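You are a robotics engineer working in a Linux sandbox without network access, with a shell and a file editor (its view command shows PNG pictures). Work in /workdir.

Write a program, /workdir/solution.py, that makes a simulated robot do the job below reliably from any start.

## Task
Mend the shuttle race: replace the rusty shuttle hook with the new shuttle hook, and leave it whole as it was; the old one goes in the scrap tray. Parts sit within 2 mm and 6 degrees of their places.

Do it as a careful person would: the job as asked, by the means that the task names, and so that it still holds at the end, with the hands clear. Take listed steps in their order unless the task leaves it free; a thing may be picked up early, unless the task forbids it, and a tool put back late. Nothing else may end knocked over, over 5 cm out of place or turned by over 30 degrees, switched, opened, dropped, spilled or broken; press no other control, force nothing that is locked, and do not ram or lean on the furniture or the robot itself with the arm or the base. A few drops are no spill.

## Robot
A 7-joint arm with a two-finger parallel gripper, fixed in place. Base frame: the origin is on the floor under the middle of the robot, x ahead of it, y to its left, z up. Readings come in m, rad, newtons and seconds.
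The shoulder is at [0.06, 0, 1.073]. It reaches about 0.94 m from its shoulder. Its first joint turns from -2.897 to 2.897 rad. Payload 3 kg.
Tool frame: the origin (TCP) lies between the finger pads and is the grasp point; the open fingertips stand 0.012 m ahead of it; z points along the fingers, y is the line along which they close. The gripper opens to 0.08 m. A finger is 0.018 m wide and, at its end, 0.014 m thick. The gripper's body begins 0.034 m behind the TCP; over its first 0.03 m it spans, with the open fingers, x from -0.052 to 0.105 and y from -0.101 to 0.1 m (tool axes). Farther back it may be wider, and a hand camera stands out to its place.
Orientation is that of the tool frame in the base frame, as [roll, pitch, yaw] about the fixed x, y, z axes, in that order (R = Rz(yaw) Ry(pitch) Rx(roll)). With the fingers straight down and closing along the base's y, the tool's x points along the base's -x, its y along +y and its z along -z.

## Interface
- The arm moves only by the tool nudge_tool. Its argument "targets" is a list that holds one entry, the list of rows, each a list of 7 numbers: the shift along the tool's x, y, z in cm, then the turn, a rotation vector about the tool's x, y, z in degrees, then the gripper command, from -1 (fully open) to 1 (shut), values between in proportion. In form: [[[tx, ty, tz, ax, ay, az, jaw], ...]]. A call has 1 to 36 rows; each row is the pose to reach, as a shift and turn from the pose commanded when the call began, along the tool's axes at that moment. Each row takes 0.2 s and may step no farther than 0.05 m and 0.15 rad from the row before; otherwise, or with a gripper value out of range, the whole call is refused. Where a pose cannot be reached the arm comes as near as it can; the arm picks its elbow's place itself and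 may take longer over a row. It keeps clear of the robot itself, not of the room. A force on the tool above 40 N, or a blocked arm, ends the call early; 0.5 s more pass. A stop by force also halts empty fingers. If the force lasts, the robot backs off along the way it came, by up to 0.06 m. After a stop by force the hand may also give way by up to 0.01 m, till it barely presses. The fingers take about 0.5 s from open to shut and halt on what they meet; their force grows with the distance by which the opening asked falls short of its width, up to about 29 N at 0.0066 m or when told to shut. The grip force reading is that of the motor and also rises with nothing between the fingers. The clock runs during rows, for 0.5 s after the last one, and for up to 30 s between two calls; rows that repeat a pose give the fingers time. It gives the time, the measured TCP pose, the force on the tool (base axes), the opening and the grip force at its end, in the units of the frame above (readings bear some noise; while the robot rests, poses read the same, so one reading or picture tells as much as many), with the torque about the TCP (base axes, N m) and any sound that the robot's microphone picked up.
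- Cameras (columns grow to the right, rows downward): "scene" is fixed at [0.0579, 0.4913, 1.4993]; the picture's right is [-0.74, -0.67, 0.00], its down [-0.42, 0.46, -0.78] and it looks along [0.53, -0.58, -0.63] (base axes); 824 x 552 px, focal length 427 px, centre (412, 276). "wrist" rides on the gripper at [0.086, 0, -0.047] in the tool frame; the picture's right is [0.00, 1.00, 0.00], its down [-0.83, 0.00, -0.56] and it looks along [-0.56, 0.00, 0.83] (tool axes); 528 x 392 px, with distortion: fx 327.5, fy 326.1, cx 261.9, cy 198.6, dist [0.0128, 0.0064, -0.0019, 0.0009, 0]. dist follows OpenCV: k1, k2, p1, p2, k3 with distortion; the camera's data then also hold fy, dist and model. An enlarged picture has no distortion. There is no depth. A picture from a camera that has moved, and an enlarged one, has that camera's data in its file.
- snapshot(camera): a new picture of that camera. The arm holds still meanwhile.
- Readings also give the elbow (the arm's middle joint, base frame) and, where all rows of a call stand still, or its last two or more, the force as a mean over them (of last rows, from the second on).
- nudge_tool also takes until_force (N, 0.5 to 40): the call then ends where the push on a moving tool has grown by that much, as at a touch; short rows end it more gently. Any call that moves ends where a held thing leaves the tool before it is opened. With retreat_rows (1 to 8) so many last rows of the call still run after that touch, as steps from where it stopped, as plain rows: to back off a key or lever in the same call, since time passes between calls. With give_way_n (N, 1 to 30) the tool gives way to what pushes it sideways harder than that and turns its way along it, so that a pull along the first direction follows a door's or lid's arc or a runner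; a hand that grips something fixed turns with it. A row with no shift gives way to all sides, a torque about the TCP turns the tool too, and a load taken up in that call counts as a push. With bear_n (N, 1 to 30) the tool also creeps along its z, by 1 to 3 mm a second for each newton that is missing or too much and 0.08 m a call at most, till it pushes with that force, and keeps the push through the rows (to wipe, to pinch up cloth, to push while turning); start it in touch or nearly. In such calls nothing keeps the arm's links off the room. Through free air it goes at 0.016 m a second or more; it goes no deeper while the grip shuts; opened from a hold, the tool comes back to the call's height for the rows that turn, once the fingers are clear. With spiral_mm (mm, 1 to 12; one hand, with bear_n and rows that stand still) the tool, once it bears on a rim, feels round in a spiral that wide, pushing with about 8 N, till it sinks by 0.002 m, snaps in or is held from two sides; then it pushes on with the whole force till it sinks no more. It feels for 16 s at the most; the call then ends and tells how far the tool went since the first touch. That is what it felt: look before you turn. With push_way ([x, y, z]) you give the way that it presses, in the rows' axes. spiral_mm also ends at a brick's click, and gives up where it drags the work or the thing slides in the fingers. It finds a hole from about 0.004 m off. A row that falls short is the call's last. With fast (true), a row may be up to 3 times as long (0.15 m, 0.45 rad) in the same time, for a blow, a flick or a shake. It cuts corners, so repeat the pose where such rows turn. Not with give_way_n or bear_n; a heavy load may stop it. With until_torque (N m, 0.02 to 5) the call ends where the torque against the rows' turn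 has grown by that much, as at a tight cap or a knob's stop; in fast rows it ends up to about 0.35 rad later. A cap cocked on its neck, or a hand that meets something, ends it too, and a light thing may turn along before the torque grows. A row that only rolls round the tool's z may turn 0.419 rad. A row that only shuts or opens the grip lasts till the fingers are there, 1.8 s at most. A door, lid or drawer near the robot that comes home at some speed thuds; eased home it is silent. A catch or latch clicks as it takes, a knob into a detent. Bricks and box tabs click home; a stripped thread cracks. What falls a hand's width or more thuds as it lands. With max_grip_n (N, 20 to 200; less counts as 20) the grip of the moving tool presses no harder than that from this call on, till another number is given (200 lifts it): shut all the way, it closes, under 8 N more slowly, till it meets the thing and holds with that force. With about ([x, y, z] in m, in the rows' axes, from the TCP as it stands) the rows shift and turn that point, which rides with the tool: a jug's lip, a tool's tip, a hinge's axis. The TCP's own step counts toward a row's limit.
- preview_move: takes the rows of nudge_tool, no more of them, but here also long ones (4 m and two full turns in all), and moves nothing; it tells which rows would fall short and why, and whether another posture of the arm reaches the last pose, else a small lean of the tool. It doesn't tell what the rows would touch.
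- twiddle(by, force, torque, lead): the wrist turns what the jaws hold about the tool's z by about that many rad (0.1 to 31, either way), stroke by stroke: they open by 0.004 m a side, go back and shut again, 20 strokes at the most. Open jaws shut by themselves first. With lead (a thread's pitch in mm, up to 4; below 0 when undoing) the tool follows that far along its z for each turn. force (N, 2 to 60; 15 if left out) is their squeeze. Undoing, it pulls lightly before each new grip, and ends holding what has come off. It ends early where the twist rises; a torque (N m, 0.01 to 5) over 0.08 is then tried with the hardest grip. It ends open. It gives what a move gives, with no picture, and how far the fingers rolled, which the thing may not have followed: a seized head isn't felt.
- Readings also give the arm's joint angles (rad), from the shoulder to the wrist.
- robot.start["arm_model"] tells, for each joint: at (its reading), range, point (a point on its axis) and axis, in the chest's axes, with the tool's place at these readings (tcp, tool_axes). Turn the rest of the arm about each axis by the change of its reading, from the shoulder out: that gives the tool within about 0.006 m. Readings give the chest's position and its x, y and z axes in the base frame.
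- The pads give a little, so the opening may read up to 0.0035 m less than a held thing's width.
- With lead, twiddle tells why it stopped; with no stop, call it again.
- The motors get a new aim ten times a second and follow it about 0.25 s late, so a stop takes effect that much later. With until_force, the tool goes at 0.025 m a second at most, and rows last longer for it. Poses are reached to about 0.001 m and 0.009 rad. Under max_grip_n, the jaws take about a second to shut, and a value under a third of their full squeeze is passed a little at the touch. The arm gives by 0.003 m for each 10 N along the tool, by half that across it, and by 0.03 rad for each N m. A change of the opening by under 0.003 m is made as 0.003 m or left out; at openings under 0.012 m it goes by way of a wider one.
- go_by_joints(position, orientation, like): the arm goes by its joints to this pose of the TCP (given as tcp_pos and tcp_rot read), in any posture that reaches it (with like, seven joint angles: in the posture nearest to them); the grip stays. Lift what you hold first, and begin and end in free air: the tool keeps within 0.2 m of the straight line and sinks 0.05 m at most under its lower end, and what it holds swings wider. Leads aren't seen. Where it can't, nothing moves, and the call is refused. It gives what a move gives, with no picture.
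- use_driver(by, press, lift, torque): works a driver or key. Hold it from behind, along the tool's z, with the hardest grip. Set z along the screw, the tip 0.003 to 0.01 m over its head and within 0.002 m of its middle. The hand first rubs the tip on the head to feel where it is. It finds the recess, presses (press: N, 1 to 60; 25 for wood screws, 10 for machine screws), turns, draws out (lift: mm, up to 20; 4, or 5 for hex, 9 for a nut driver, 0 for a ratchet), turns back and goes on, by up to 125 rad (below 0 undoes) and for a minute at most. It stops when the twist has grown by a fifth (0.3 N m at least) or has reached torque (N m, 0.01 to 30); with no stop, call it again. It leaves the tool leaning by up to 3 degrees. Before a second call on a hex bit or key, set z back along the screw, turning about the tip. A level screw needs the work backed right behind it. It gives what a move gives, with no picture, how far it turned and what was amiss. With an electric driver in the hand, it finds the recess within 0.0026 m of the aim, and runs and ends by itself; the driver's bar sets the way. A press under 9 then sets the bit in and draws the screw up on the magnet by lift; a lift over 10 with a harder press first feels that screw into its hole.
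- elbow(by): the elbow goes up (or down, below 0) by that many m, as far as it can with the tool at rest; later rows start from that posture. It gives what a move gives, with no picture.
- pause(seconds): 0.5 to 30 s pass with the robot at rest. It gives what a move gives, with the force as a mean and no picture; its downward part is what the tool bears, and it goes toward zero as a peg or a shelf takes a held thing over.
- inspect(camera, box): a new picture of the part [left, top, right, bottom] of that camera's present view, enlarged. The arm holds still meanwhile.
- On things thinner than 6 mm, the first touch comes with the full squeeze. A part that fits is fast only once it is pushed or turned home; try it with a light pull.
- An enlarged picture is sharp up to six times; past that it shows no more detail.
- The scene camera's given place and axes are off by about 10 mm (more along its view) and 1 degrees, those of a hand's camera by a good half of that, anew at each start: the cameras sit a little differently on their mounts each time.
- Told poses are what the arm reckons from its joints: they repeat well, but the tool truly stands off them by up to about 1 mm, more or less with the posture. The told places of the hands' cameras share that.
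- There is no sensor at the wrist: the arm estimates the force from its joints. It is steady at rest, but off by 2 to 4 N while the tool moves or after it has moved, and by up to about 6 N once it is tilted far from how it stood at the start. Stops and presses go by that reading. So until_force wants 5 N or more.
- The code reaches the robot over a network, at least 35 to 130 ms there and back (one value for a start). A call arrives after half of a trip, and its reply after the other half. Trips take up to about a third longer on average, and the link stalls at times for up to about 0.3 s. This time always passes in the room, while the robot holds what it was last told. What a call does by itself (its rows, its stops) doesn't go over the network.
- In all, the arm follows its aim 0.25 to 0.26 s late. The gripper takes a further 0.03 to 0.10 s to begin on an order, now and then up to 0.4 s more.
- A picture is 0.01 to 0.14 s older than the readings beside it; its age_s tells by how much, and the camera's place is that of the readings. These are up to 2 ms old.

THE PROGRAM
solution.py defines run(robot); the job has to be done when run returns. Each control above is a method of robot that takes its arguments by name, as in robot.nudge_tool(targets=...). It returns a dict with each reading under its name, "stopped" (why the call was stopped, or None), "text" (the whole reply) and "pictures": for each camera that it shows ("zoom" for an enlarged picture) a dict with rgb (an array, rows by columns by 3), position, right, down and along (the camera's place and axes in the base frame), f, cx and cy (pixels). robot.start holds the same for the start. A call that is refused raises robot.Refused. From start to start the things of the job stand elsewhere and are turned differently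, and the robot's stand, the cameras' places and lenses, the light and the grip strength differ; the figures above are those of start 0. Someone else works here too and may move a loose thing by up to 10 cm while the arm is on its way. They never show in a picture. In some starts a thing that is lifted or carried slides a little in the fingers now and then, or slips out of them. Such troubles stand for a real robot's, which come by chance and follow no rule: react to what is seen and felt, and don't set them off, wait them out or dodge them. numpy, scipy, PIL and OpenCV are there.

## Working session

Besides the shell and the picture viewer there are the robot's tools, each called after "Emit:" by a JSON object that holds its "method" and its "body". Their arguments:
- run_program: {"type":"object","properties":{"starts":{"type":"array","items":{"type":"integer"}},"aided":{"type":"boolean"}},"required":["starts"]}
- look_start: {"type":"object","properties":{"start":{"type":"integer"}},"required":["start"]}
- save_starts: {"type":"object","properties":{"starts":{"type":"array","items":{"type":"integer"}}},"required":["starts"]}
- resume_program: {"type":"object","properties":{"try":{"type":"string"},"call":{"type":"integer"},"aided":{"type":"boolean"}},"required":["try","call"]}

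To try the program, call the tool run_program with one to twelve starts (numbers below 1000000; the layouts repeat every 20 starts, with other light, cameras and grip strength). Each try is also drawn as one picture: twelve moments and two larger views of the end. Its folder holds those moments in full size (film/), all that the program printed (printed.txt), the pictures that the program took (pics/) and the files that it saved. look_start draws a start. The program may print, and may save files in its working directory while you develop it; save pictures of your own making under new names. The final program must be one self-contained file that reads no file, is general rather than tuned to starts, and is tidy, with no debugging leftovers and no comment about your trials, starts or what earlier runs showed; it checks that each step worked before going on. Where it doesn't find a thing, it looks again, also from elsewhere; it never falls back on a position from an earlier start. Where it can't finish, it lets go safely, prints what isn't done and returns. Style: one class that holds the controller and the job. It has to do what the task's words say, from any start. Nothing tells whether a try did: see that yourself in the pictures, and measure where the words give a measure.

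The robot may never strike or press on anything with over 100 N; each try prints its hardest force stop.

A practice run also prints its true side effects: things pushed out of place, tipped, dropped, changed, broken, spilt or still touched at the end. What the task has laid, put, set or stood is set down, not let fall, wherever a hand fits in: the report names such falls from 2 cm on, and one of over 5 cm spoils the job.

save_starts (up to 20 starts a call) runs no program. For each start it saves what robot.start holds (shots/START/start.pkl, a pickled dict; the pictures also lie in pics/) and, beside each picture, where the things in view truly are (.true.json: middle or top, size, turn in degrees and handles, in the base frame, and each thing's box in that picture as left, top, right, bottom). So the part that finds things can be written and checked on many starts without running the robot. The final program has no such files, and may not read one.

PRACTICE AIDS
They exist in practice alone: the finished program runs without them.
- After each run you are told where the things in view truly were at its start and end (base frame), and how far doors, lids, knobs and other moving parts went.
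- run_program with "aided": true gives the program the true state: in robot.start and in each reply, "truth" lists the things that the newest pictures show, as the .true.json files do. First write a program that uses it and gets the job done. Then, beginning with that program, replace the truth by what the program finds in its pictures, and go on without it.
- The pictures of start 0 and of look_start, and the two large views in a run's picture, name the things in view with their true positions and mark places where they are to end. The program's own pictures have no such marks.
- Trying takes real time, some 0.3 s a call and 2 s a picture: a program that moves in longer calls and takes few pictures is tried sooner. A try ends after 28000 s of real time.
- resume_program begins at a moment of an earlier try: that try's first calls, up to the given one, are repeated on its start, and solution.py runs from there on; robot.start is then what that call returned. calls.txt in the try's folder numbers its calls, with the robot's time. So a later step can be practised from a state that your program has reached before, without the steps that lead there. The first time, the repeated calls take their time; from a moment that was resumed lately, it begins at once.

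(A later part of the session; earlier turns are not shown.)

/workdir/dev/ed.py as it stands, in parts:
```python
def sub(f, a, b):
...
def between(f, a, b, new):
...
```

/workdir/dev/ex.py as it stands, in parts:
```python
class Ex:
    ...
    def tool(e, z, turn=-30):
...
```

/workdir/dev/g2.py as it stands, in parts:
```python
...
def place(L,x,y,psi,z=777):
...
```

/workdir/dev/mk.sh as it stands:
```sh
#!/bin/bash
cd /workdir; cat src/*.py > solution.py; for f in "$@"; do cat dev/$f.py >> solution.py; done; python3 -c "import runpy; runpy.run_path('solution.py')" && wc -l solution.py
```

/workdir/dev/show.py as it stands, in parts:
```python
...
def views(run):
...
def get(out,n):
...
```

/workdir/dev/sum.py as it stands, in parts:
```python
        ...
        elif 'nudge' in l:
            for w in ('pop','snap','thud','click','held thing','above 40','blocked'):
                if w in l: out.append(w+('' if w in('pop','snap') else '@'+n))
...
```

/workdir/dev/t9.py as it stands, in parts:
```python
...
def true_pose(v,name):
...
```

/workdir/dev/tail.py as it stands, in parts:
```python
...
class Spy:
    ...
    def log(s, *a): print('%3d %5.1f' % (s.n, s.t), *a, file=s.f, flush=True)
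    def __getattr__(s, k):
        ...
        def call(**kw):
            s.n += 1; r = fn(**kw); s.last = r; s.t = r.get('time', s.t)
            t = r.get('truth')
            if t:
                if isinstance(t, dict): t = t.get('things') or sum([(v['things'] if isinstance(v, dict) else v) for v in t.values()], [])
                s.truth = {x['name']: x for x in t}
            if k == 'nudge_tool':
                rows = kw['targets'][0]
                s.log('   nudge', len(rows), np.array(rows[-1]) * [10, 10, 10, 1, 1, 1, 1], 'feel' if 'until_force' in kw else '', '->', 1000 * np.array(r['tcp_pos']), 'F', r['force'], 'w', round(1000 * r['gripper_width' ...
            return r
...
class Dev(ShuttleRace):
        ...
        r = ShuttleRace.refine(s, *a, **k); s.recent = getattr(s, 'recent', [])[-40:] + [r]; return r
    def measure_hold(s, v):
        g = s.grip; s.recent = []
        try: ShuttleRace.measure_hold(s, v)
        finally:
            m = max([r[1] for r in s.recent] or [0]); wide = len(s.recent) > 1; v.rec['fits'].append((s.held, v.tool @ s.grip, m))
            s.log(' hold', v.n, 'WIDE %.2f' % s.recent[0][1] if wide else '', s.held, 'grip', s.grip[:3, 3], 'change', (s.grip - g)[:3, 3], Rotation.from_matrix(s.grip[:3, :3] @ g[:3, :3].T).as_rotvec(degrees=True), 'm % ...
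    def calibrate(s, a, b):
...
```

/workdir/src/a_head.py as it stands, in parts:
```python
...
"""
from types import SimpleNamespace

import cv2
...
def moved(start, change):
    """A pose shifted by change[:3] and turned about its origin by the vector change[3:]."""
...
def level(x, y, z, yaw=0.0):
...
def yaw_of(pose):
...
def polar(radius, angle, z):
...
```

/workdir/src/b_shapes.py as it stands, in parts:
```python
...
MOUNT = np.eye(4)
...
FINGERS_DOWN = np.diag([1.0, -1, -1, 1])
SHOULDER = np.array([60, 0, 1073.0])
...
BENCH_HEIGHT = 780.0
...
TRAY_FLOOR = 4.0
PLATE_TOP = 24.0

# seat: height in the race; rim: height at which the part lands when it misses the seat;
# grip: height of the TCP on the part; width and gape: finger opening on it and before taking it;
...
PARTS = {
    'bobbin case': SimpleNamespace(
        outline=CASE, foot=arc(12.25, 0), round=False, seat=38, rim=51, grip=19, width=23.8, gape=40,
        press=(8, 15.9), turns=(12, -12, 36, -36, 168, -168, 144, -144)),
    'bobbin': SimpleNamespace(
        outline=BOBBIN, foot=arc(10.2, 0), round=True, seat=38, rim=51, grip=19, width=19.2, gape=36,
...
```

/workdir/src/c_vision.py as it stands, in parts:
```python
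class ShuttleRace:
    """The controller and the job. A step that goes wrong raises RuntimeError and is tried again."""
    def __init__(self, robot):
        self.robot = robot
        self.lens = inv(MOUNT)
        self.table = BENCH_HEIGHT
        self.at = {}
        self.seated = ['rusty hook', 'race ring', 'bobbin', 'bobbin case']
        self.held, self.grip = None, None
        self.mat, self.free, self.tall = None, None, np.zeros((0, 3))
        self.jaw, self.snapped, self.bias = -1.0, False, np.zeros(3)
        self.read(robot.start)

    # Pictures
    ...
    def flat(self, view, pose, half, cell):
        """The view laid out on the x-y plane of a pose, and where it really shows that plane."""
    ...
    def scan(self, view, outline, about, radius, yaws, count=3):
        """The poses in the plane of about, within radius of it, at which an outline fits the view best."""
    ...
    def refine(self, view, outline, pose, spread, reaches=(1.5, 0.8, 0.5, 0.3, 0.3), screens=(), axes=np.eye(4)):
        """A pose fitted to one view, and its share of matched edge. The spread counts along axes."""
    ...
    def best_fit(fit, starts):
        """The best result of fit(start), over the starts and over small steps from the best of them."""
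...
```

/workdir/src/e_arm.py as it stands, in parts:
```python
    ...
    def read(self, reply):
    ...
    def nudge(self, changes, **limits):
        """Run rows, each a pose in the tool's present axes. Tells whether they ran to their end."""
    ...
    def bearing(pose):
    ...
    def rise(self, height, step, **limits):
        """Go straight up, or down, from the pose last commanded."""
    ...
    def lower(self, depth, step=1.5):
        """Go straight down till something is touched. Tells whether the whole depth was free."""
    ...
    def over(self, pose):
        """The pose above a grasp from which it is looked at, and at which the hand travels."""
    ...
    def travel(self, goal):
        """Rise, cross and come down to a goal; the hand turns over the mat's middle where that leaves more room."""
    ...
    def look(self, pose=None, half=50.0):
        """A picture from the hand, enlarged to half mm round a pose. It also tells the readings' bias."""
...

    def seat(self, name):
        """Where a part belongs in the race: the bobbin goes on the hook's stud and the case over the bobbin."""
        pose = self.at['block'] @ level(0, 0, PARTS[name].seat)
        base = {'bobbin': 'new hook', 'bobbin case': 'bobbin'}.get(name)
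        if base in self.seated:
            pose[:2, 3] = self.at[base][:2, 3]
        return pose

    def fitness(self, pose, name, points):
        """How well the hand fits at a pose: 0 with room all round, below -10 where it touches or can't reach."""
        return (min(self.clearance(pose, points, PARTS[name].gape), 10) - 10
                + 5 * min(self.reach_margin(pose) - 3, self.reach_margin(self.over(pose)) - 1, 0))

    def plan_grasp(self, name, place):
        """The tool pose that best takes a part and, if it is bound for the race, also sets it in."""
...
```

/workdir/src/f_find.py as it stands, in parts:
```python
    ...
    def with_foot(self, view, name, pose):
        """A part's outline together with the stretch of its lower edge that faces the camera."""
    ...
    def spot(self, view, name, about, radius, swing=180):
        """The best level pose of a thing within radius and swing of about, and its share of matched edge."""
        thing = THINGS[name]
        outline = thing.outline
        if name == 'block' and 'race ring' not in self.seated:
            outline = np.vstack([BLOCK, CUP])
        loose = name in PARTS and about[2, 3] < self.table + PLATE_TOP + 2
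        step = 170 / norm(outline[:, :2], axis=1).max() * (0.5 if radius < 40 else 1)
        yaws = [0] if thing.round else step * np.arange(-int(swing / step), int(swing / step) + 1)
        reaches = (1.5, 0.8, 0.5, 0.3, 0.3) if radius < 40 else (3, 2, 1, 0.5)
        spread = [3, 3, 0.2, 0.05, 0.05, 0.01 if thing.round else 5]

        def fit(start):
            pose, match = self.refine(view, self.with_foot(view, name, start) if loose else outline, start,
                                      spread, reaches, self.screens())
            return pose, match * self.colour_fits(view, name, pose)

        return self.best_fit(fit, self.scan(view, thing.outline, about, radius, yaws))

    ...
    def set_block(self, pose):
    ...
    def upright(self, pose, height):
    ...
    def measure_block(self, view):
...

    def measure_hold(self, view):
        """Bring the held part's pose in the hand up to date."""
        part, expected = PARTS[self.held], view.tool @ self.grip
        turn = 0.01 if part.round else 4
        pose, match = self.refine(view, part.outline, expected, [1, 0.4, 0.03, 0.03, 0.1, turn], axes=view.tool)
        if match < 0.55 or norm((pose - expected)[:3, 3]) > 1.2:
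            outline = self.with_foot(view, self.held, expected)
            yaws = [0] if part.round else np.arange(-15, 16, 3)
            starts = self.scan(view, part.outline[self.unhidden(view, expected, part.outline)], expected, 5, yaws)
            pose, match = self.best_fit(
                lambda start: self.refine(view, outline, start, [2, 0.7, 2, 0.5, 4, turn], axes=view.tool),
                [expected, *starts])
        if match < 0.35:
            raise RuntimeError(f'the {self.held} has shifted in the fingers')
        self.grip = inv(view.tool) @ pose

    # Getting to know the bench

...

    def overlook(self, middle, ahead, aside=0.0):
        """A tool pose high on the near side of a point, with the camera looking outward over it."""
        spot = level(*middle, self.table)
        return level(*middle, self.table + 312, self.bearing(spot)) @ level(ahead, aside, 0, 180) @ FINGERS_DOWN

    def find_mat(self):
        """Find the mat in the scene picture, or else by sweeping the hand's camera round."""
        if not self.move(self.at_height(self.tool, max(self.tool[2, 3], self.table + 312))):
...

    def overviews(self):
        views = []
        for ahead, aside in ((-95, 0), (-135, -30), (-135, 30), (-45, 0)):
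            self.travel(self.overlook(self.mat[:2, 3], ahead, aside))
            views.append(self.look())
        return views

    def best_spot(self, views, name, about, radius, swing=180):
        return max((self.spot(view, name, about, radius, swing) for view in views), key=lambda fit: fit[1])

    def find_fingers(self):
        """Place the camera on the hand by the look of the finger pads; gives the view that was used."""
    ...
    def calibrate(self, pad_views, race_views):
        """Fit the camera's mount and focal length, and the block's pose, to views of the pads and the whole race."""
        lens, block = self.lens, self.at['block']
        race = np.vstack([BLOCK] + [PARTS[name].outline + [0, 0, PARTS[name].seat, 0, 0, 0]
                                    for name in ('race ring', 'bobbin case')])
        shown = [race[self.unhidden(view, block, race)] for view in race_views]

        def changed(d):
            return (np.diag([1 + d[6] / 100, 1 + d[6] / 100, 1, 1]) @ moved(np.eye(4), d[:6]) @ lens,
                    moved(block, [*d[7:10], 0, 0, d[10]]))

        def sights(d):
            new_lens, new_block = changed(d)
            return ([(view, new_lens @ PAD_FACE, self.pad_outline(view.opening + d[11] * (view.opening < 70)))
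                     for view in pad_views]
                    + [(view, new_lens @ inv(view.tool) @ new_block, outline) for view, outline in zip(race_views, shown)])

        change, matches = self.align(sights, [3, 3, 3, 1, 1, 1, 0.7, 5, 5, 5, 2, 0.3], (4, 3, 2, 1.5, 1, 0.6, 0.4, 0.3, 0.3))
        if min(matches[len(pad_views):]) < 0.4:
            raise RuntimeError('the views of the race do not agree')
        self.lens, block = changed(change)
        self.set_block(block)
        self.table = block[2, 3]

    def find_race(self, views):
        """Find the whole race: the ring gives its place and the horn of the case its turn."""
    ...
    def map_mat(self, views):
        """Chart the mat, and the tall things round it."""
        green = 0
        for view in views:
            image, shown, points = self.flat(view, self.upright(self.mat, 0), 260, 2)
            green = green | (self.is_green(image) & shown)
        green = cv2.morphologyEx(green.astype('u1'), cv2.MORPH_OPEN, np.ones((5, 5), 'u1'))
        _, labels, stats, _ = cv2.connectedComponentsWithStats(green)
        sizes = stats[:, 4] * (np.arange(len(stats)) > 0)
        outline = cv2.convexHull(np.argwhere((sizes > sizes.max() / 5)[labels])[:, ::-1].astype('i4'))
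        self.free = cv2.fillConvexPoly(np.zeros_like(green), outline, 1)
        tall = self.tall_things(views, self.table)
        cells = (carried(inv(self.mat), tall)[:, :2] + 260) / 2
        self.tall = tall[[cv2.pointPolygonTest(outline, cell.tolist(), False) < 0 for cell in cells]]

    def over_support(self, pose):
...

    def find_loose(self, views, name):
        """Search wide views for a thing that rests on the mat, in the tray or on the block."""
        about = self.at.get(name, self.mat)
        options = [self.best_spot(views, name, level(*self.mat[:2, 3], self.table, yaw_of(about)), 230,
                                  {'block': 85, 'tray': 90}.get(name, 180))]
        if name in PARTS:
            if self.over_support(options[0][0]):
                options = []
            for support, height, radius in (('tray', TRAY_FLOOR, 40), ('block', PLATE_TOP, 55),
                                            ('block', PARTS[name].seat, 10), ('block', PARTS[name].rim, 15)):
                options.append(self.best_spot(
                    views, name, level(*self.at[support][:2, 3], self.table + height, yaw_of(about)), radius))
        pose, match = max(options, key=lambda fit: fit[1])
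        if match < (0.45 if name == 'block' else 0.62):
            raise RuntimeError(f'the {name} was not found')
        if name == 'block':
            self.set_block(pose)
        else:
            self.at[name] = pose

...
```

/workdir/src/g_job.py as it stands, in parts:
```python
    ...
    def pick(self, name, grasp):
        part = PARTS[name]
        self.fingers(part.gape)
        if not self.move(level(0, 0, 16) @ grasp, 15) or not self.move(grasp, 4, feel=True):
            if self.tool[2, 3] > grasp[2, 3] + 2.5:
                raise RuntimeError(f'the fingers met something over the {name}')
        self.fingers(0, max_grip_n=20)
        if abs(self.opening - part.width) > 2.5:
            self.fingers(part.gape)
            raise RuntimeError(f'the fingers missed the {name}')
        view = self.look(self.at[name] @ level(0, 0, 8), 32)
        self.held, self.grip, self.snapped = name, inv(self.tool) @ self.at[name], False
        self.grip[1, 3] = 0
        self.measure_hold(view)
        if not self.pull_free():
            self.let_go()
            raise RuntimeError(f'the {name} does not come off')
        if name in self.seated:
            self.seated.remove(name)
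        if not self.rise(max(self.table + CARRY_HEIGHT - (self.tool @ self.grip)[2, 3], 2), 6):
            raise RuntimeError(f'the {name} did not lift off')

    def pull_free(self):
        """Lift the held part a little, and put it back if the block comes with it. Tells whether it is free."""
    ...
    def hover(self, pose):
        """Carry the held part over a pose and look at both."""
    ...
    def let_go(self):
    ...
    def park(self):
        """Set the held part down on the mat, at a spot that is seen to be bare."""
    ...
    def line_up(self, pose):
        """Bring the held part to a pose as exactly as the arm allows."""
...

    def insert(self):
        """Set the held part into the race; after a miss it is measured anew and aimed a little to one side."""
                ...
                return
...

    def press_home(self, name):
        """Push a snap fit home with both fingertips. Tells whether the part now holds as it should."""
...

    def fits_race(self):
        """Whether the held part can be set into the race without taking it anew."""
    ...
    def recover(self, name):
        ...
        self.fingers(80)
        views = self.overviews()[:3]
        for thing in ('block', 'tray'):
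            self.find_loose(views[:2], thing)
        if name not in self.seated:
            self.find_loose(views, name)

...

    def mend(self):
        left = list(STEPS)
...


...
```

```bash
cd /workdir/dev; cat > t14.py <<'E'
from t9 import *
for run in ['030_start1','030_start3','030_start4','030_start5','030_start7']:
    d,out=views(run); ns=sorted(out); log=open(glob.glob(W+'runs/'+run)[0]+'/log.txt').read().split('\n')
    picks=[(int(l.split()[0]),l.split('PICK ')[1].split(' [')[0]) for l in log if 'PICK' in l]
    for pre,name in picks:
        if 'bobbin' not in name and 'ring' not in name: continue
        s,v=get(out,pre); p=v.rec['fits'][-1][1]; part=PARTS[name]; on=p[2,3]>800
        t=0.01 if part.round else 3
        a,m=s.refine(v,part.outline,p,[3,3,.01,.05,.05,t]); b,m2=s.refine(v,part.outline,p,[3,3,3,.05,.05,t],reaches=(.5,.3,.3,.3))
        f,m3=s.refine(v,s.with_foot(v,name,p)[len(part.outline):],p,[3,.1,.01,.05,.05,.01],axes=v.tool,reaches=(.8,.5,.3))
        pick=[n for n in ns if n>pre][0]; v1=get(out,pick)[1]
        tp=[true_pose(x,name) for x in (v,v1)] if all(any(name[-4:] in k and (name!='bobbin' or 'case' not in k) for k in x.truth) for x in (v,v1)) else None
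        print(run[4:],pre,name.split()[-1][:4]+'RM'[not on],'toponly dx %.2f'%(inv(v.tool)@a-inv(v.tool)@p)[0,3],'free dz %.2f'%(b-p)[2,3],'foot dx %.2f m%.2f'%((inv(v.tool)@f-inv(v.tool)@p)[0,3],m3), '' if tp is None else 'true move %s z %s'%((tp[1]-tp[0])[:3,3]@v.tool[:3,:3],tp[0][2,3]))
E
python3 t14.py | sort -k3,3 -s
```

```text
start1 162 bobbM toponly dx 0.01 free dz 0.25 foot dx -0.38 m0.38 true move [0. 0. 0.] z 777.0
start3 140 bobbM toponly dx 0.00 free dz 0.22 foot dx -0.86 m0.63 true move [ 0. -0. -1.] z 777.0
start4 143 bobbM toponly dx 0.02 free dz 1.00 foot dx -0.16 m0.45 true move [-0.01 -0.01 -1.  ] z 777.0
start5 157 bobbM toponly dx 0.01 free dz 0.33 foot dx -0.21 m0.49 true move [-0.41  0.91  0.  ] z 777.0
start7 169 bobbM toponly dx 0.02 free dz 0.17 foot dx -0.29 m0.66 true move [ 0.37  0.93 -1.  ] z 777.0
start1 39 bobbR toponly dx -0.00 free dz 0.51 foot dx -1.11 m0.88 true move [ 0.75  0.67 -1.  ] z 815.0
start3 39 bobbR toponly dx -0.00 free dz 0.65 foot dx -1.09 m0.86 true move [0. 0. 0.] z 815.0
start3 160 bobbR toponly dx -0.00 free dz 0.38 foot dx -0.27 m0.64 true move [-0.62  0.78  0.01] z 815.0
start4 39 bobbR toponly dx 0.00 free dz 0.52 foot dx -1.17 m0.86 true move [0. 0. 0.] z 815.0
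start5 41 bobbR toponly dx -0.00 free dz 0.27 foot dx -1.01 m0.90 true move [-0.4   0.92 -0.  ] z 815.0
start7 39 bobbR toponly dx -0.00 free dz 0.13 foot dx -1.18 m0.92 true move [0. 0. 0.] z 815.0
start7 185 bobbR toponly dx -0.00 free dz 0.11 foot dx -0.29 m0.78 true move [-0.55  1.3   0.  ] z 815.0
start1 183 caseM toponly dx 0.01 free dz -0.25 foot dx -0.30 m0.28 true move [ 0.63  0.53 -1.  ] z 777.0
start3 179 caseM toponly dx 0.01 free dz -0.13 foot dx -0.33 m0.26 true move [-0.77  1.71  0.01] z 777.0
start4 166 caseM toponly dx 0.00 free dz 0.10 foot dx -0.32 m0.21 true move [ 0.04  0.21 -0.  ] z 777.0
start4 279 caseM toponly dx 0.01 free dz 0.20 foot dx -0.21 m0.25 true move [-0.34  1.56  0.  ] z 777.0
start4 370 caseM toponly dx 0.01 free dz 0.32 foot dx -0.16 m0.28 true move [-0.05 -0.21  0.  ] z 777.0
start5 174 caseM toponly dx 0.00 free dz 0.03 foot dx -0.14 m0.22 true move [-1.27  0.63  0.  ] z 777.0
start7 207 caseM toponly dx 0.02 free dz -0.37 foot dx -0.27 m0.56 true move [-0.96  0.27 -0.  ] z 777.0
start1 21 caseR toponly dx 0.00 free dz 0.03 foot dx 0.23 m0.70 true move [-0.05  1.41 -0.  ] z 815.0
start3 21 caseR toponly dx -0.00 free dz 0.10 foot dx 0.25 m0.63 true move [ 0.72  0.7  -0.  ] z 815.0
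start4 21 caseR toponly dx 0.00 free dz 0.11 foot dx -0.47 m0.72 true move [0.62 1.93 0.  ] z 815.0
start4 190 caseR toponly dx -0.00 free dz 0.75 foot dx -0.25 m0.45 true move [-0.17  0.77  0.  ] z 816.0
start5 23 caseR toponly dx 0.00 free dz -0.05 foot dx 0.27 m0.77 true move [0. 0. 0.] z 815.0
start7 21 caseR toponly dx 0.00 free dz -0.18 foot dx -0.43 m0.71 true move [0.28 0.96 0.  ] z 815.0
start1 132 ringM toponly dx 0.02 free dz 0.04 foot dx -0.16 m0.88 true move [0. 0. 0.] z 777.0
start3 116 ringM toponly dx 0.01 free dz 0.10 foot dx -0.14 m0.75 true move [0. 0. 0.] z 777.0
start4 116 ringM toponly dx 0.02 free dz 0.04 foot dx -0.16 m0.88 true move [0.21 2.23 0.  ] z 777.0
start5 133 ringM toponly dx 0.02 free dz 0.06 foot dx -0.14 m0.91 true move [0. 0. 0.] z 777.0
start7 145 ringM toponly dx 0.02 free dz 0.07 foot dx -0.11 m0.91 true move [ 0.02  2.24 -0.  ] z 777.0
start1 58 ringR toponly dx 0.00 free dz 0.01 foot dx -0.17 m0.58 true move [-0.49  0.87  0.  ] z 811.0
start3 58 ringR toponly dx -0.00 free dz 0.03 foot dx -0.16 m0.53 true move [0. 0. 0.] z 811.0
start4 58 ringR toponly dx 0.00 free dz 0.01 foot dx -0.15 m0.51 true move [0. 0. 0.] z 811.0
start5 60 ringR toponly dx 0.00 free dz 0.08 foot dx -0.11 m0.57 true move [0. 0. 0.] z 811.0
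start7 57 ringR toponly dx 0.00 free dz -0.03 foot dx -0.20 m0.59 true move [-0.83  0.55 -0.  ] z 811.0
```

```bash
cd /workdir/dev; python3 - <<'E'
from ed import *
sub('A',"from types import SimpleNamespace\n","from itertools import cycle\nfrom types import SimpleNamespace\n")
sub('B',"PLATE_TOP = 24.0\n","""PLATE_TOP = 24.0
VIEWPOINTS = ((-95, 0), (-135, -30), (-135, 30), (-45, 0), (-185, 0), (-10, -60), (-160, 70), (-10, 60), (-160, -70))
""")
sub('C',"        self.read(robot.start)\n","        self.viewpoints = cycle(VIEWPOINTS)\n        self.read(robot.start)\n")
between('F',"    def measure_hold(self, view):","    # Getting to know the bench",'''    def measure_hold(self, view, lifted=True):
        """Bring the held part's pose in the hand up to date; it may have ridden up, slid down or tipped."""
        part = PARTS[self.held]
        outline = self.with_foot(view, self.held, view.tool @ self.grip) if lifted else part.outline
        turn = 0.01 if part.round else 2

        def fit(slide, tip, spread):
            start = view.tool @ moved(np.eye(4), [0, 0, slide, 0, tip, 0]) @ self.grip
            pose, match = self.refine(view, outline, start, spread, axes=view.tool)
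            return pose, match - 0.01 * abs(slide) - 0.003 * abs(tip)

        pose, match = max((fit(slide, 0, [0.3, 0.4, 0.6, 0.03, 0.7 if lifted else 0.1, turn])
                           for slide in (0, -1, 1, -2, 2)), key=lambda result: result[1])
        if lifted and match < 0.55:
            pose, match = max([(pose, match + 0.05)] + [
                fit(slide, tip, [0.7, 0.5, 1.5, 0.3, 4, 2 * turn])
                for slide in (-2, 0, 2, 4, 6) for tip in (-12, -5, 0, 5, 12)], key=lambda result: result[1])
        if match < 0.35:
            raise RuntimeError(f'the {self.held} has shifted in the fingers')
        self.grip = inv(view.tool) @ pose

''')
sub('F',"        return self.best_fit(fit, self.scan(view, thing.outline, about, radius, yaws))","        return self.best_fit(fit, [about, *self.scan(view, thing.outline, about, radius, yaws)])")
between('F',"    def overviews(self):","    def best_spot",'''    def overview(self):
        """A wide view of the mat, each time from another place."""
        self.travel(self.overlook(self.mat[:2, 3], *next(self.viewpoints)))
        return self.look()

''')
sub('F',"[3, 3, 3, 1, 1, 1, 0.7, 5, 5, 5, 2, 0.3]","[3, 3, 3, 1, 1, 1, 0.3, 5, 5, 5, 2, 0.3]")
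between('F',"    def find_loose(self, views, name):",None,'''    def search(self, view, name):
        """The best pose in a wide view for a thing on the mat, in the tray or on the block, and its match."""
        yaw = yaw_of(self.at.get(name, self.mat))
        options = [self.spot(view, name, level(*self.mat[:2, 3], self.table, yaw), 240,
                             {'block': 85, 'tray': 90}.get(name, 180))]
        if name in PARTS:
            options = [] if self.over_support(options[0][0]) else options
            for support, height, radius in (('tray', TRAY_FLOOR, 40), ('block', PLATE_TOP, 55),
                                            ('block', PARTS[name].seat, 10), ('block', PARTS[name].rim, 15)):
                options.append(self.spot(view, name, level(*self.at[support][:2, 3], self.table + height, yaw), radius))
        return max(options, key=lambda fit: fit[1])

    def find_loose(self, views, name):
        """Search the views for a thing, and add views from elsewhere till it is found."""
        fits = []
        while len(fits) < 2 or max(match for _, match in fits) < (0.5 if name == 'block' else 0.62):
            if len(fits) == len(VIEWPOINTS):
                raise RuntimeError(f'the {name} was not found')
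            if len(fits) == len(views):
                views.append(self.overview())
            fits.append(self.search(views[len(fits)], name))
        pose, _ = max(fits, key=lambda fit: fit[1])
        if name == 'block':
            self.set_block(pose)
        else:
            self.at[name] = pose

    def prepare(self):
        """Find the bench and the things on it, and calibrate the hand's camera."""
        self.lens = inv(MOUNT)
        self.find_mat()
        self.travel(self.overlook(self.mat[:2, 3], *VIEWPOINTS[0]))
        narrow = self.find_fingers()
        views = [self.overview() for _ in range(5)]
        self.find_race(views)
        self.calibrate([narrow, views[0]], views[:4])
        self.map_mat(views)
        for name in ('tray', 'new hook'):
            self.find_loose(views, name)
        above = self.over(self.plan_grasp('bobbin case', 'mat'))
        inward = np.array(polar(1, self.bearing(above) + 180, 0))
        close = []
        for shift in (90 * inward + [0, 0, 110], 45 * inward, 22 * above[:3, 0] - [0, 0, 22], np.zeros(3)):
            self.travel(level(*shift) @ above)
            close.append(self.look(self.at['block'] @ level(0, 0, 38), 48))
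        self.measure_block(close[-1])
        self.calibrate([narrow, views[0]], close)
''')
sub('F',"""        green = 0
        for view in views:
            image, shown, points = self.flat(view, self.upright(self.mat, 0), 260, 2)
""","""        green, self.mat = 0, self.upright(self.mat, 0)
        for view in views:
            image, shown, _ = self.flat(view, self.mat, 260, 2)
""")
sub('G',"        self.measure_hold(view)\n        if not self.pull_free():","        self.measure_hold(view, lifted=False)\n        if not self.pull_free():")
between('E',"    def seat(self, name):","    def fitness",'''    def seat(self, name):
        return self.at['block'] @ level(0, 0, PARTS[name].seat)

''')
between('G',"    def insert(self):","    def press_home",'''    def off_seat(self):
        """How far the held part is from its seat, in the block's axes."""
        return (inv(self.seat(self.held)) @ self.tool @ self.grip)[:3, 3]

    def insert(self):
        """Set the held part into the race; after a miss it is measured anew and aimed a little to one side."""
        name, part = self.held, PARTS[self.held]
        for ahead in (0, 0, 0.7, -0.7):
            self.measure_block(self.hover(self.seat(name)))
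            if not self.fits_race():
                break
            mouth = self.at['block'] @ level(0, 0, part.rim + 3)
            if name == 'bobbin case':
                mouth[:2, 3] = self.at['bobbin'][:2, 3]
            self.line_up(level(*ahead * self.tool[:3, 0]) @ mouth)
            self.lower(self.off_seat()[2] + 1)
            if self.off_seat()[2] > 2.5 and part.press:
                self.nudge([np.eye(4)] * 2, bear_n=9, spiral_mm=3)
            if self.off_seat()[2] < 2.5:
                return self.settle()
            if not self.pull_free():
                self.let_go()
                raise RuntimeError(f'the {name} has jammed')
        self.park()

    def settle(self):
        """Let go of a part that has gone in; the case first draws the bobbin to the middle."""
        name = self.held
        if name == 'bobbin case' and norm(self.off_seat()[:2]) > 0.8 and not self.snapped:
            self.rise(2.5, 1.5)
            self.line_up(level(0, 0, 3.5) @ self.seat(name))
            self.lower(4.5)
        self.let_go()
        self.at[name] = self.seat(name)
        self.seated.append(name)

''')
sub('G',"""        views = self.overviews()[:3]
        for thing in ('block', 'tray'):
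            self.find_loose(views[:2], thing)
""","""        views = []
        for thing in ('block', 'tray'):
            self.find_loose(views, thing)
""")
sub('T',"    def measure_hold(s, v):\n        g = s.grip; s.recent = []\n        try: ShuttleRace.measure_hold(s, v)","    def measure_hold(s, v, lifted=True):\n        g = s.grip; s.recent = []\n        try: ShuttleRace.measure_hold(s, v, lifted)")
sub('T',"wide = len(s.recent) > 1;","wide = len(s.recent) > 5;")
sub('T',"'WIDE %.2f' % s.recent[0][1] if wide","'WIDE %.2f' % max(r[1] for r in s.recent[:5]) if wide")
sub('T',"'feel' if 'until_force' in kw else ''","'feel' if 'until_force' in kw else 'SPIRAL' if 'spiral_mm' in kw else ''")
sub('T',"r['stopped'] or '', r.get('heard') or '')","(r['stopped'] or '')[:70], r.get('heard') or '')")
E
sed -i "s/for w in ('pop','snap','thud'/for w in ('SPIRAL','pop','snap','thud'/" sum.py
grep -n "def find_mat" -A16 ../src/f_find.py; ./mk.sh tail
```

```text
132:    def find_mat(self):
133-        """Find the mat in the scene picture, or else by sweeping the hand's camera round."""
134-        if not self.move(self.at_height(self.tool, max(self.tool[2, 3], self.table + 312))):
135-            raise RuntimeError('the hand met something on its way')
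136-        middle, bearing = self.mat_in(self.robot.start['pictures']['scene']), self.bearing(self.tool)
137-        for turn in (0, 35, 70, 105, -35, -70):
138-            if middle is None:
139-                self.move(self.overlook(SHOULDER[:2] + polar(650, bearing + turn, 0)[:2], -200))
140-                middle = (self.mat_in(self.robot.snapshot(camera='scene')['pictures']['scene'])
141-                          or self.mat_in(self.robot.inspect(camera='wrist', box=[0, 0, 528, 392])['pictures']['zoom']))
142-        if middle is None:
143-            raise RuntimeError('the mat was not found')
144-        self.mat = level(*middle, self.table)
145-
146-    def overview(self):
147-        """A wide view of the mat, each time from another place."""
148-        self.travel(self.overlook(self.mat[:2, 3], *next(self.viewpoints)))
1140 solution.py
```

```bash
cd /workdir/dev; python3 - <<'E'
from ed import *
between('F',"    def overlook(self","    def find_mat",'''    def overlook(self, middle, ahead, aside=0.0):
        """A tool pose high on the near side of a point, with the camera looking outward over it."""
        above = level(*middle, self.table + 312, self.bearing(level(*middle, 0)))
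        ahead = min(ahead, 730 - norm(np.subtract(middle, SHOULDER[:2])))
        return above @ level(ahead, aside, 0, 180) @ FINGERS_DOWN

''')
sub('F','''    def prepare(self):
        """Find the bench and the things on it, and calibrate the hand's camera."""
        self.lens = inv(MOUNT)
''','''    def survey(self):
        """Find the bench and the things on it, and calibrate the hand's camera."""
        self.lens, self.table = inv(MOUNT), BENCH_HEIGHT
''')
sub('G',"    def mend(self):",'''    def prepare(self):
        for _ in range(3):
            try:
                return self.survey()
            except RuntimeError as setback:
                print(f'Setback: {setback}.')
        raise RuntimeError('the bench was not made out')

    def mend(self):''')
E
./mk.sh tail
```

```text
1149 solution.py
```

Emit:
{"method": "run_program", "body": {"starts": [0,2,6,8,4,15], "aided": true}}

```text
start 0: the program ran to its end; ended at 356 s after 264 calls; force stops 0; side effects: none; picture: runs/032_start0/film.png
truly, at the start (base frame, m): race block middle [0.713, 0.443, 0.804], turned 73.0 degrees; new shuttle hook middle [0.785, 0.524, 0.784], turned 152.0 degrees; race ring middle [0.713, 0.443, 0.816], turned 73.0 degrees; bobbin case middle [0.701, 0.446, 0.823], turned 73.0 degrees; race scrap top [0.636, 0.325, 0.781], turned -72.0 degrees
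truly, at the end (base frame, m): race block middle [0.713, 0.443, 0.804], turned 73.0 degrees; new shuttle hook middle [0.708, 0.443, 0.82], turned 74.0 degrees; race ring middle [0.713, 0.443, 0.816], turned 73.0 degrees; bobbin case middle [0.701, 0.446, 0.823], turned 72.0 degrees; rusty shuttle hook middle [0.631, 0.324, 0.788], turned 73.0 degrees; race scrap top [0.636, 0.325, 0.781], turned -72.0 degrees; scrap tray middle [0.636, 0.325, 0.787], turned -72.0 degrees; thread spool middle [0.502, 0.511, 0.809], turned -133.0 degrees; thread spool middle [0.536, 0.544, 0.809], turned 179.0 degrees; thread spool middle [0.434, 0.511, 0.809], turned -54.0 degrees; thread spool middle [0.468, 0.544, 0.809], turned 144.0 degrees; thread spool middle [0.57, 0.578, 0.809], turned -27.0 degrees; thread spool middle [0.502, 0.578, 0.809], turned -172.0 degrees; spool rack middle [0.502, 0.544, 0.798], turned -135.0 degrees; thread spool middle [0.536, 0.612, 0.809], turned 90.0 degrees; button middle [0.42, 0.623, 0.777], turned -132.0 degrees
Setback: the views of the race do not agree.
Setback: the new hook does not stay put.
The new hook is in, the race is whole again and the rusty hook lies in the scrap tray.
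calls 264 pics 75 robot s 356 real s 453

start 2: the program ran to its end; ended at 265 s after 207 calls; force stops 0; side effects: none; picture: runs/032_start2/film.png
truly, at the start (base frame, m): race block middle [0.023, 0.701, 0.804], turned 99.0 degrees; new shuttle hook middle [0.018, 0.822, 0.784], turned -125.0 degrees; race ring middle [0.023, 0.701, 0.816], turned 99.0 degrees; bobbin case middle [0.011, 0.699, 0.823], turned 99.0 degrees; rusty shuttle hook middle [0.019, 0.7, 0.82], turned 99.0 degrees; race scrap top [0.069, 0.567, 0.781], turned 148.0 degrees
truly, at the end (base frame, m): race block middle [0.023, 0.701, 0.804], turned 99.0 degrees; new shuttle hook middle [0.019, 0.7, 0.82], turned 100.0 degrees; race ring middle [0.023, 0.701, 0.816], turned 99.0 degrees; bobbin case middle [0.011, 0.699, 0.823], turned 100.0 degrees; rusty shuttle hook middle [0.064, 0.564, 0.788], turned 99.0 degrees; race scrap top [0.069, 0.567, 0.781], turned 148.0 degrees; scrap tray middle [0.069, 0.567, 0.787], turned 148.0 degrees; thread spool middle [-0.106, 0.616, 0.809], turned -88.0 degrees; thread spool middle [-0.106, 0.664, 0.809], turned -136.0 degrees; thread spool middle [-0.106, 0.712, 0.809], turned 18.0 degrees; thread spool middle [-0.154, 0.568, 0.809], turned -9.0 degrees; thread spool middle [-0.154, 0.616, 0.809], turned -171.0 degrees; thread spool middle [-0.154, 0.664, 0.809], turned -127.0 degrees; spool rack middle [-0.13, 0.64, 0.798], turned -90.0 degrees; thread spool middle [-0.154, 0.712, 0.809], turned 135.0 degrees; lid middle [-0.27, 0.565, 0.844], turned -90.0 degrees
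The new hook is in, the race is whole again and the rusty hook lies in the scrap tray.
calls 207 pics 54 robot s 265 real s 343

start 6: the program ran to its end; ended at 243 s after 184 calls; force stops 0; side effects: none; picture: runs/032_start6/film.png
truly, at the start (base frame, m): race block middle [0.006, 0.767, 0.804], turned 100.0 degrees; new shuttle hook middle [0.09, 0.544, 0.784], turned 151.0 degrees; race ring middle [0.006, 0.767, 0.816], turned 100.0 degrees; bobbin case middle [-0.006, 0.765, 0.823], turned 100.0 degrees; rusty shuttle hook middle [0.002, 0.766, 0.82], turned 100.0 degrees; race scrap top [-0.006, 0.612, 0.781], turned 123.0 degrees; scrap tray middle [-0.006, 0.612, 0.787], turned 123.0 degrees; thread spool middle [-0.156, 0.616, 0.809], turned -88.0 degrees; thread spool middle [-0.204, 0.568, 0.809], turned -9.0 degrees; thread spool middle [-0.204, 0.616, 0.809], turned -171.0 degrees; thread spool middle [-0.156, 0.664, 0.809], turned -136.0 degrees; spool rack middle [-0.18, 0.64, 0.798], turned -90.0 degrees; thread spool middle [-0.204, 0.664, 0.809], turned -127.0 degrees; thread spool middle [-0.156, 0.712, 0.809], turned 18.0 degrees; lid middle [-0.32, 0.565, 0.844], turned -90.0 degrees
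truly, at the end (base frame, m): race block middle [0.006, 0.767, 0.804], turned 100.0 degrees; new shuttle hook middle [0.001, 0.766, 0.82], turned 101.0 degrees; race ring middle [0.006, 0.767, 0.816], turned 100.0 degrees; bobbin case middle [-0.006, 0.765, 0.823], turned 100.0 degrees; rusty shuttle hook middle [-0.011, 0.61, 0.788], turned 100.0 degrees; race scrap top [-0.006, 0.612, 0.781], turned 123.0 degrees; scrap tray middle [-0.006, 0.612, 0.787], turned 123.0 degrees; thread spool middle [-0.156, 0.616, 0.809], turned -88.0 degrees; thread spool middle [-0.156, 0.664, 0.809], turned -136.0 degrees; thread spool middle [-0.156, 0.712, 0.809], turned 18.0 degrees; thread spool middle [-0.204, 0.616, 0.809], turned -171.0 degrees; thread spool middle [-0.204, 0.568, 0.809], turned -9.0 degrees; thread spool middle [-0.204, 0.664, 0.809], turned -127.0 degrees; spool rack middle [-0.18, 0.64, 0.798], turned -90.0 degrees; thread spool middle [-0.204, 0.712, 0.809], turned 135.0 degrees; tailor's chalk middle [-0.169, 0.83, 0.778], turned -70.0 degrees
The new hook is in, the race is whole again and the rusty hook lies in the scrap tray.
calls 184 pics 48 robot s 243 real s 303

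start 8: the program ran to its end; ended at 303 s after 225 calls; force stops 0; side effects: none; picture: runs/032_start8/film.png
truly, at the start (base frame, m): race block middle [0.595, 0.455, 0.804], turned 41.0 degrees; new shuttle hook middle [0.53, 0.348, 0.784], turned 120.0 degrees; race ring middle [0.595, 0.455, 0.816], turned 41.0 degrees; bobbin case middle [0.587, 0.464, 0.823], turned 41.0 degrees; rusty shuttle hook middle [0.592, 0.458, 0.82], turned 41.0 degrees; race scrap top [0.464, 0.265, 0.781], turned 39.0 degrees; scrap tray middle [0.464, 0.265, 0.787], turned 39.0 degrees; thread spool middle [0.361, 0.44, 0.809], turned -133.0 degrees; thread spool middle [0.293, 0.44, 0.809], turned -54.0 degrees; thread spool middle [0.394, 0.474, 0.809], turned 179.0 degrees; thread spool middle [0.327, 0.474, 0.809], turned 144.0 degrees
truly, at the end (base frame, m): race block middle [0.595, 0.455, 0.804], turned 41.0 degrees; new shuttle hook middle [0.592, 0.458, 0.82], turned 41.0 degrees; race ring middle [0.595, 0.455, 0.816], turned 42.0 degrees; bobbin case middle [0.587, 0.464, 0.823], turned 42.0 degrees; rusty shuttle hook middle [0.46, 0.268, 0.788], turned 42.0 degrees; race scrap top [0.464, 0.265, 0.781], turned 39.0 degrees; scrap tray middle [0.464, 0.265, 0.787], turned 39.0 degrees; thread spool middle [0.361, 0.44, 0.809], turned -133.0 degrees; thread spool middle [0.394, 0.474, 0.809], turned 179.0 degrees; thread spool middle [0.293, 0.44, 0.809], turned -54.0 degrees; thread spool middle [0.327, 0.474, 0.809], turned 144.0 degrees; thread spool middle [0.428, 0.508, 0.809], turned -27.0 degrees; thread spool middle [0.361, 0.508, 0.809], turned -172.0 degrees; spool rack middle [0.361, 0.474, 0.798], turned -135.0 degrees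; thread spool middle [0.394, 0.542, 0.809], turned 90.0 degrees; lid middle [0.208, 0.52, 0.844], turned -135.0 degrees
Setback: the fingers missed the bobbin case.
The new hook is in, the race is whole again and the rusty hook lies in the scrap tray.
calls 225 pics 56 robot s 303 real s 371

start 4: the program ran to its end; ended at 299 s after 220 calls; force stops 0; side effects: none; picture: runs/032_start4/film.png
truly, at the start (base frame, m): race block middle [0.165, 0.789, 0.804], turned 111.0 degrees; new shuttle hook middle [0.219, 0.667, 0.784], turned -26.0 degrees; race ring middle [0.165, 0.789, 0.816], turned 111.0 degrees; bobbin case middle [0.153, 0.785, 0.823], turned 111.0 degrees; rusty shuttle hook middle [0.161, 0.787, 0.82], turned 111.0 degrees; race scrap top [0.11, 0.633, 0.781], turned 90.0 degrees; scrap tray middle [0.11, 0.633, 0.787], turned 90.0 degrees; thread spool middle [-0.006, 0.666, 0.809], turned -88.0 degrees; thread spool middle [-0.054, 0.618, 0.809], turned -9.0 degrees; thread spool middle [-0.006, 0.714, 0.809], turned -136.0 degrees
truly, at the end (base frame, m): race block middle [0.164, 0.788, 0.804], turned 111.0 degrees; new shuttle hook middle [0.161, 0.786, 0.82], turned 114.0 degrees; race ring middle [0.164, 0.788, 0.816], turned 112.0 degrees; bobbin case middle [0.153, 0.784, 0.823], turned 110.0 degrees; rusty shuttle hook middle [0.105, 0.629, 0.788], turned 121.0 degrees; race scrap top [0.11, 0.633, 0.781], turned 90.0 degrees; scrap tray middle [0.11, 0.633, 0.787], turned 90.0 degrees; thread spool middle [-0.006, 0.666, 0.809], turned -88.0 degrees; thread spool middle [-0.006, 0.714, 0.809], turned -136.0 degrees; thread spool middle [-0.006, 0.762, 0.809], turned 18.0 degrees; thread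 spool middle [-0.054, 0.618, 0.809], turned -9.0 degrees; thread spool middle [-0.054, 0.666, 0.809], turned -171.0 degrees; thread spool middle [-0.054, 0.714, 0.809], turned -127.0 degrees; spool rack middle [-0.03, 0.69, 0.798], turned -90.0 degrees; thread spool middle [-0.054, 0.762, 0.809], turned 135.0 degrees; button middle [-0.144, 0.687, 0.777], turned -87.0 degrees
Setback: the fingers missed the bobbin.
The new hook is in, the race is whole again and the rusty hook lies in the scrap tray.
calls 220 pics 55 robot s 299 real s 390

start 15: the program ran to its end; ended at 267 s after 201 calls; force stops 0; side effects: none; picture: runs/032_start15/film.png
truly, at the start (base frame, m): race block middle [0.843, -0.1, 0.804], turned -2.0 degrees; new shuttle hook middle [0.718, -0.108, 0.784], turned -41.0 degrees; race ring middle [0.843, -0.1, 0.816], turned -2.0 degrees; bobbin case middle [0.843, -0.088, 0.823], turned -2.0 degrees; race scrap top [0.683, -0.01, 0.781], turned 0.0 degrees; lid middle [0.665, 0.27, 0.844], turned 180.0 degrees; small jar middle [0.665, 0.27, 0.811], turned 180.0 degrees; thread spool middle [0.668, 0.154, 0.809], turned -99.0 degrees; thread spool middle [0.716, 0.154, 0.809], turned 99.0 degrees; thread spool middle [0.716, 0.106, 0.809], turned -178.0 degrees; button middle [0.737, 0.243, 0.777], turned -177.0 degrees; thread spool middle [0.764, 0.154, 0.809], turned 143.0 degrees; spool rack middle [0.74, 0.13, 0.798], turned 180.0 degrees; thread spool middle [0.764, 0.106, 0.809], turned 134.0 degrees; button middle [0.771, 0.242, 0.777], turned -166.0 degrees; button middle [0.775, 0.281, 0.777], turned -157.0 degrees
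truly, at the end (base frame, m): race block middle [0.843, -0.1, 0.804], turned -2.0 degrees; new shuttle hook middle [0.843, -0.096, 0.82], turned -1.0 degrees; race ring middle [0.843, -0.1, 0.816], turned -3.0 degrees; bobbin case middle [0.843, -0.088, 0.823], turned -1.0 degrees; rusty shuttle hook middle [0.682, -0.003, 0.788], turned -1.0 degrees; race scrap top [0.683, -0.01, 0.781], turned 0.0 degrees; scrap tray middle [0.683, -0.01, 0.787], turned 0.0 degrees; thread spool middle [0.716, 0.106, 0.809], turned -178.0 degrees; thread spool middle [0.764, 0.106, 0.809], turned 134.0 degrees; thread spool middle [0.668, 0.154, 0.809], turned -99.0 degrees; thread spool middle [0.716, 0.154, 0.809], turned 99.0 degrees; thread spool middle [0.812, 0.106, 0.809], turned -72.0 degrees; thread spool middle [0.764, 0.154, 0.809], turned 143.0 degrees; spool rack middle [0.74, 0.13, 0.798], turned 180.0 degrees; thread spool middle [0.812, 0.154, 0.809], turned 45.0 degrees; lid middle [0.665, 0.27, 0.844], turned 180.0 degrees
Setback: the new hook is not where it was.
The new hook is in, the race is whole again and the rusty hook lies in the scrap tray.
calls 201 pics 54 robot s 267 real s 334
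```

```bash
cd /workdir; python3 dev/sum.py '032*' | cut -c1-330 | grep -v "mat: P[-0-9]* \(pop \)\?S $\|tray: P[-0-9]* S $"; grep -h "CAL" runs/032*/log.txt | cut -c1-150
```

```text
032_start0 !23 the views of the race do not agree. 
  122 new hook race: !130 the new hook does not stay put. P-31 S P-50 L(-0.2,-0.4,0.8) 
  177 ring race: P-30 L(0.6,0.3,1.5) snap 
  206 bobbin race: P-18 L(0.2,0.0,-0.1) 
  228 case race: P-12 L(0.3,-1.3,10.4) SPIRAL@244 L(0.7,0.2,1.3) snap
032_start15 
  77 rusty hook tray: P0 W88(-0.18 -0.02 0.12) S 
  96 new hook race: !98 the new hook is not where it was. P-0 L(-0.1,-0.2,-0.2) 
  122 ring race: P-30 L(0.5,0.1,0.8) snap 
  146 bobbin race: P-18 L(0.3,0.5,0.4) 
  165 case race: P-12 W176(-1.65 0.01 0.24) L(1.5,1.0,11.2) SPIRAL@184 L(0.1,0.6,1.1) snap
032_start2 
  78 rusty hook tray: P-0 W89(-0.22 -0.04 0.18) S 
  97 new hook race: P-52 S P0 L(0.5,-0.1,-0.1) 
  131 ring race: P-30 L(-0.1,-0.2,1.5) snap 
  159 bobbin race: P-18 L(-0.6,-0.5,-0.5) 
  177 case race: P-12 L(-0.1,-0.6,1.2) snap
032_start4 
  82 rusty hook tray: P0 W93(-0.01 0.44 0.79) S 
  101 new hook race: P-0 L(0.3,0.5,-0.1) 
  119 ring race: P-30 L(0.5,-0.1,0.7) snap 
  143 bobbin race: P-18 !150 the fingers missed the bobbin. P-90 L(0.1,-0.5,0.8) 
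  174 case race: P-12 W186(-1.57 0.09 0.24) L(1.0,-0.1,11.4) SPIRAL@190 L(0.7,0.5,3.0) P-12 L(0.6,0.4,1.3) snap
032_start6 
  98 new hook race: P0 L(0.2,-0.0,-0.0) 
  115 ring race: P-30 L(0.6,-0.6,1.6) snap 
  138 bobbin race: P-18 L(0.2,-0.0,-0.2) 
  156 case race: P-12 L(0.6,0.3,0.8) snap
032_start8 
  85 rusty hook tray: P30 W97(0.02 -0.07 -0.01) S 
  105 new hook race: P-40 L(0.2,-0.2,3.6) W126(-0.06 0.08 0.) W128(-0.25 -0.1  1.33) L(0.5,-0.1,1.6) 
  133 ring race: P30 L(0.1,0.2,1.4) snap 
  157 bobbin race: P54 L(0.2,-0.3,-0.1) 
  179 case race: P36 !186 the fingers missed the bobbin case. P-36 L(0.4,-0.1,0.9) snap
 15  13.9  CAL [ 2.1  -0.25 -3.13] [ 0.65 -0.08  0.06] f -0.07 [710.4 441.7 776.4 y73.8 t0.0] TRUE [713.0 443.0 777.0 y73.0 t0]
 38  49.1  CAL [ 2.16 -0.2  -2.99] [ 0.57 -0.11  0.08] f -0.12 [711.0 441.9 776.0 y73.6 t0.0] TRUE [713.0 443.0 777.0 y73.0 t0]
 46  66.1  CAL [ 3.16 -2.05 -3.21] [ 0.19  0.87 -0.33] f 0.67 [711.3 443.3 777.1 y74.2 t0.0] TRUE [713.0 443.0 777.0 y73.0 t0]
 15  13.7  CAL [-0.29 -0.06 10.71] [ 0.7   0.09 -0.23] f 0.06 [841.4 -99.6 775.7 y-1.9 t0.0] TRUE [843.0 -100.0 777.0 y-2.0 t0]
 23  29.6  CAL [-0.26 -0.23 11.15] [ 0.47 -0.03 -0.65] f -0.40 [842.8 -101.2 778.0 y-1.5 t0.0] TRUE [843.0 -100.0 777.0 y-2.0 t0]
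 15  14.4  CAL [-4.99  5.11  6.88] [ 0.3  -0.44  0.03] f 0.00 [23.5 698.9 776.9 y99.3 t0.0] TRUE [23.0 701.0 777.0 y99.0 t0]
 23  28.7  CAL [-4.58  5.06  7.49] [-0.19 -0.48 -0.1 ] f 0.08 [23.8 701.3 777.7 y99.5 t0.0] TRUE [23.0 701.0 777.0 y99.0 t0]
 15  15.2  CAL [ 3.84 -1.29  9.15] [0.15 0.2  0.32] f 0.01 [164.5 786.2 776.7 y111.4 t0.0] TRUE [165.0 789.0 777.0 y111.0 t0]
 23  30.0  CAL [ 3.94 -1.98  9.28] [0.03 0.64 0.28] f 0.12 [165.5 788.4 777.6 y111.6 t0.0] TRUE [165.0 789.0 777.0 y111.0 t0]
 15  14.9  CAL [-7.9  -2.83 10.19] [ 0.47 -0.09  0.5 ] f -0.03 [6.1 766.5 777.8 y100.2 t0.0] TRUE [6.0 767.0 777.0 y100.0 t0]
 23  33.6  CAL [-7.69 -2.74 10.17] [ 0.34 -0.2   0.42] f 0.30 [6.6 767.9 777.2 y100.3 t0.0] TRUE [6.0 767.0 777.0 y100.0 t0]
 15  12.7  CAL [-4.65 -2.12  5.88] [-0.13  0.33 -0.21] f 0.03 [593.8 454.0 776.7 y41.3 t0.0] TRUE [595.0 455.0 777.0 y41.0 t0]
 25  32.3  CAL [-4.51 -1.58  5.97] [-0.24 -0.06 -0.21] f 0.12 [594.6 453.9 777.3 y41.2 t0.0] TRUE [595.0 455.0 777.0 y41.0 t0]
```

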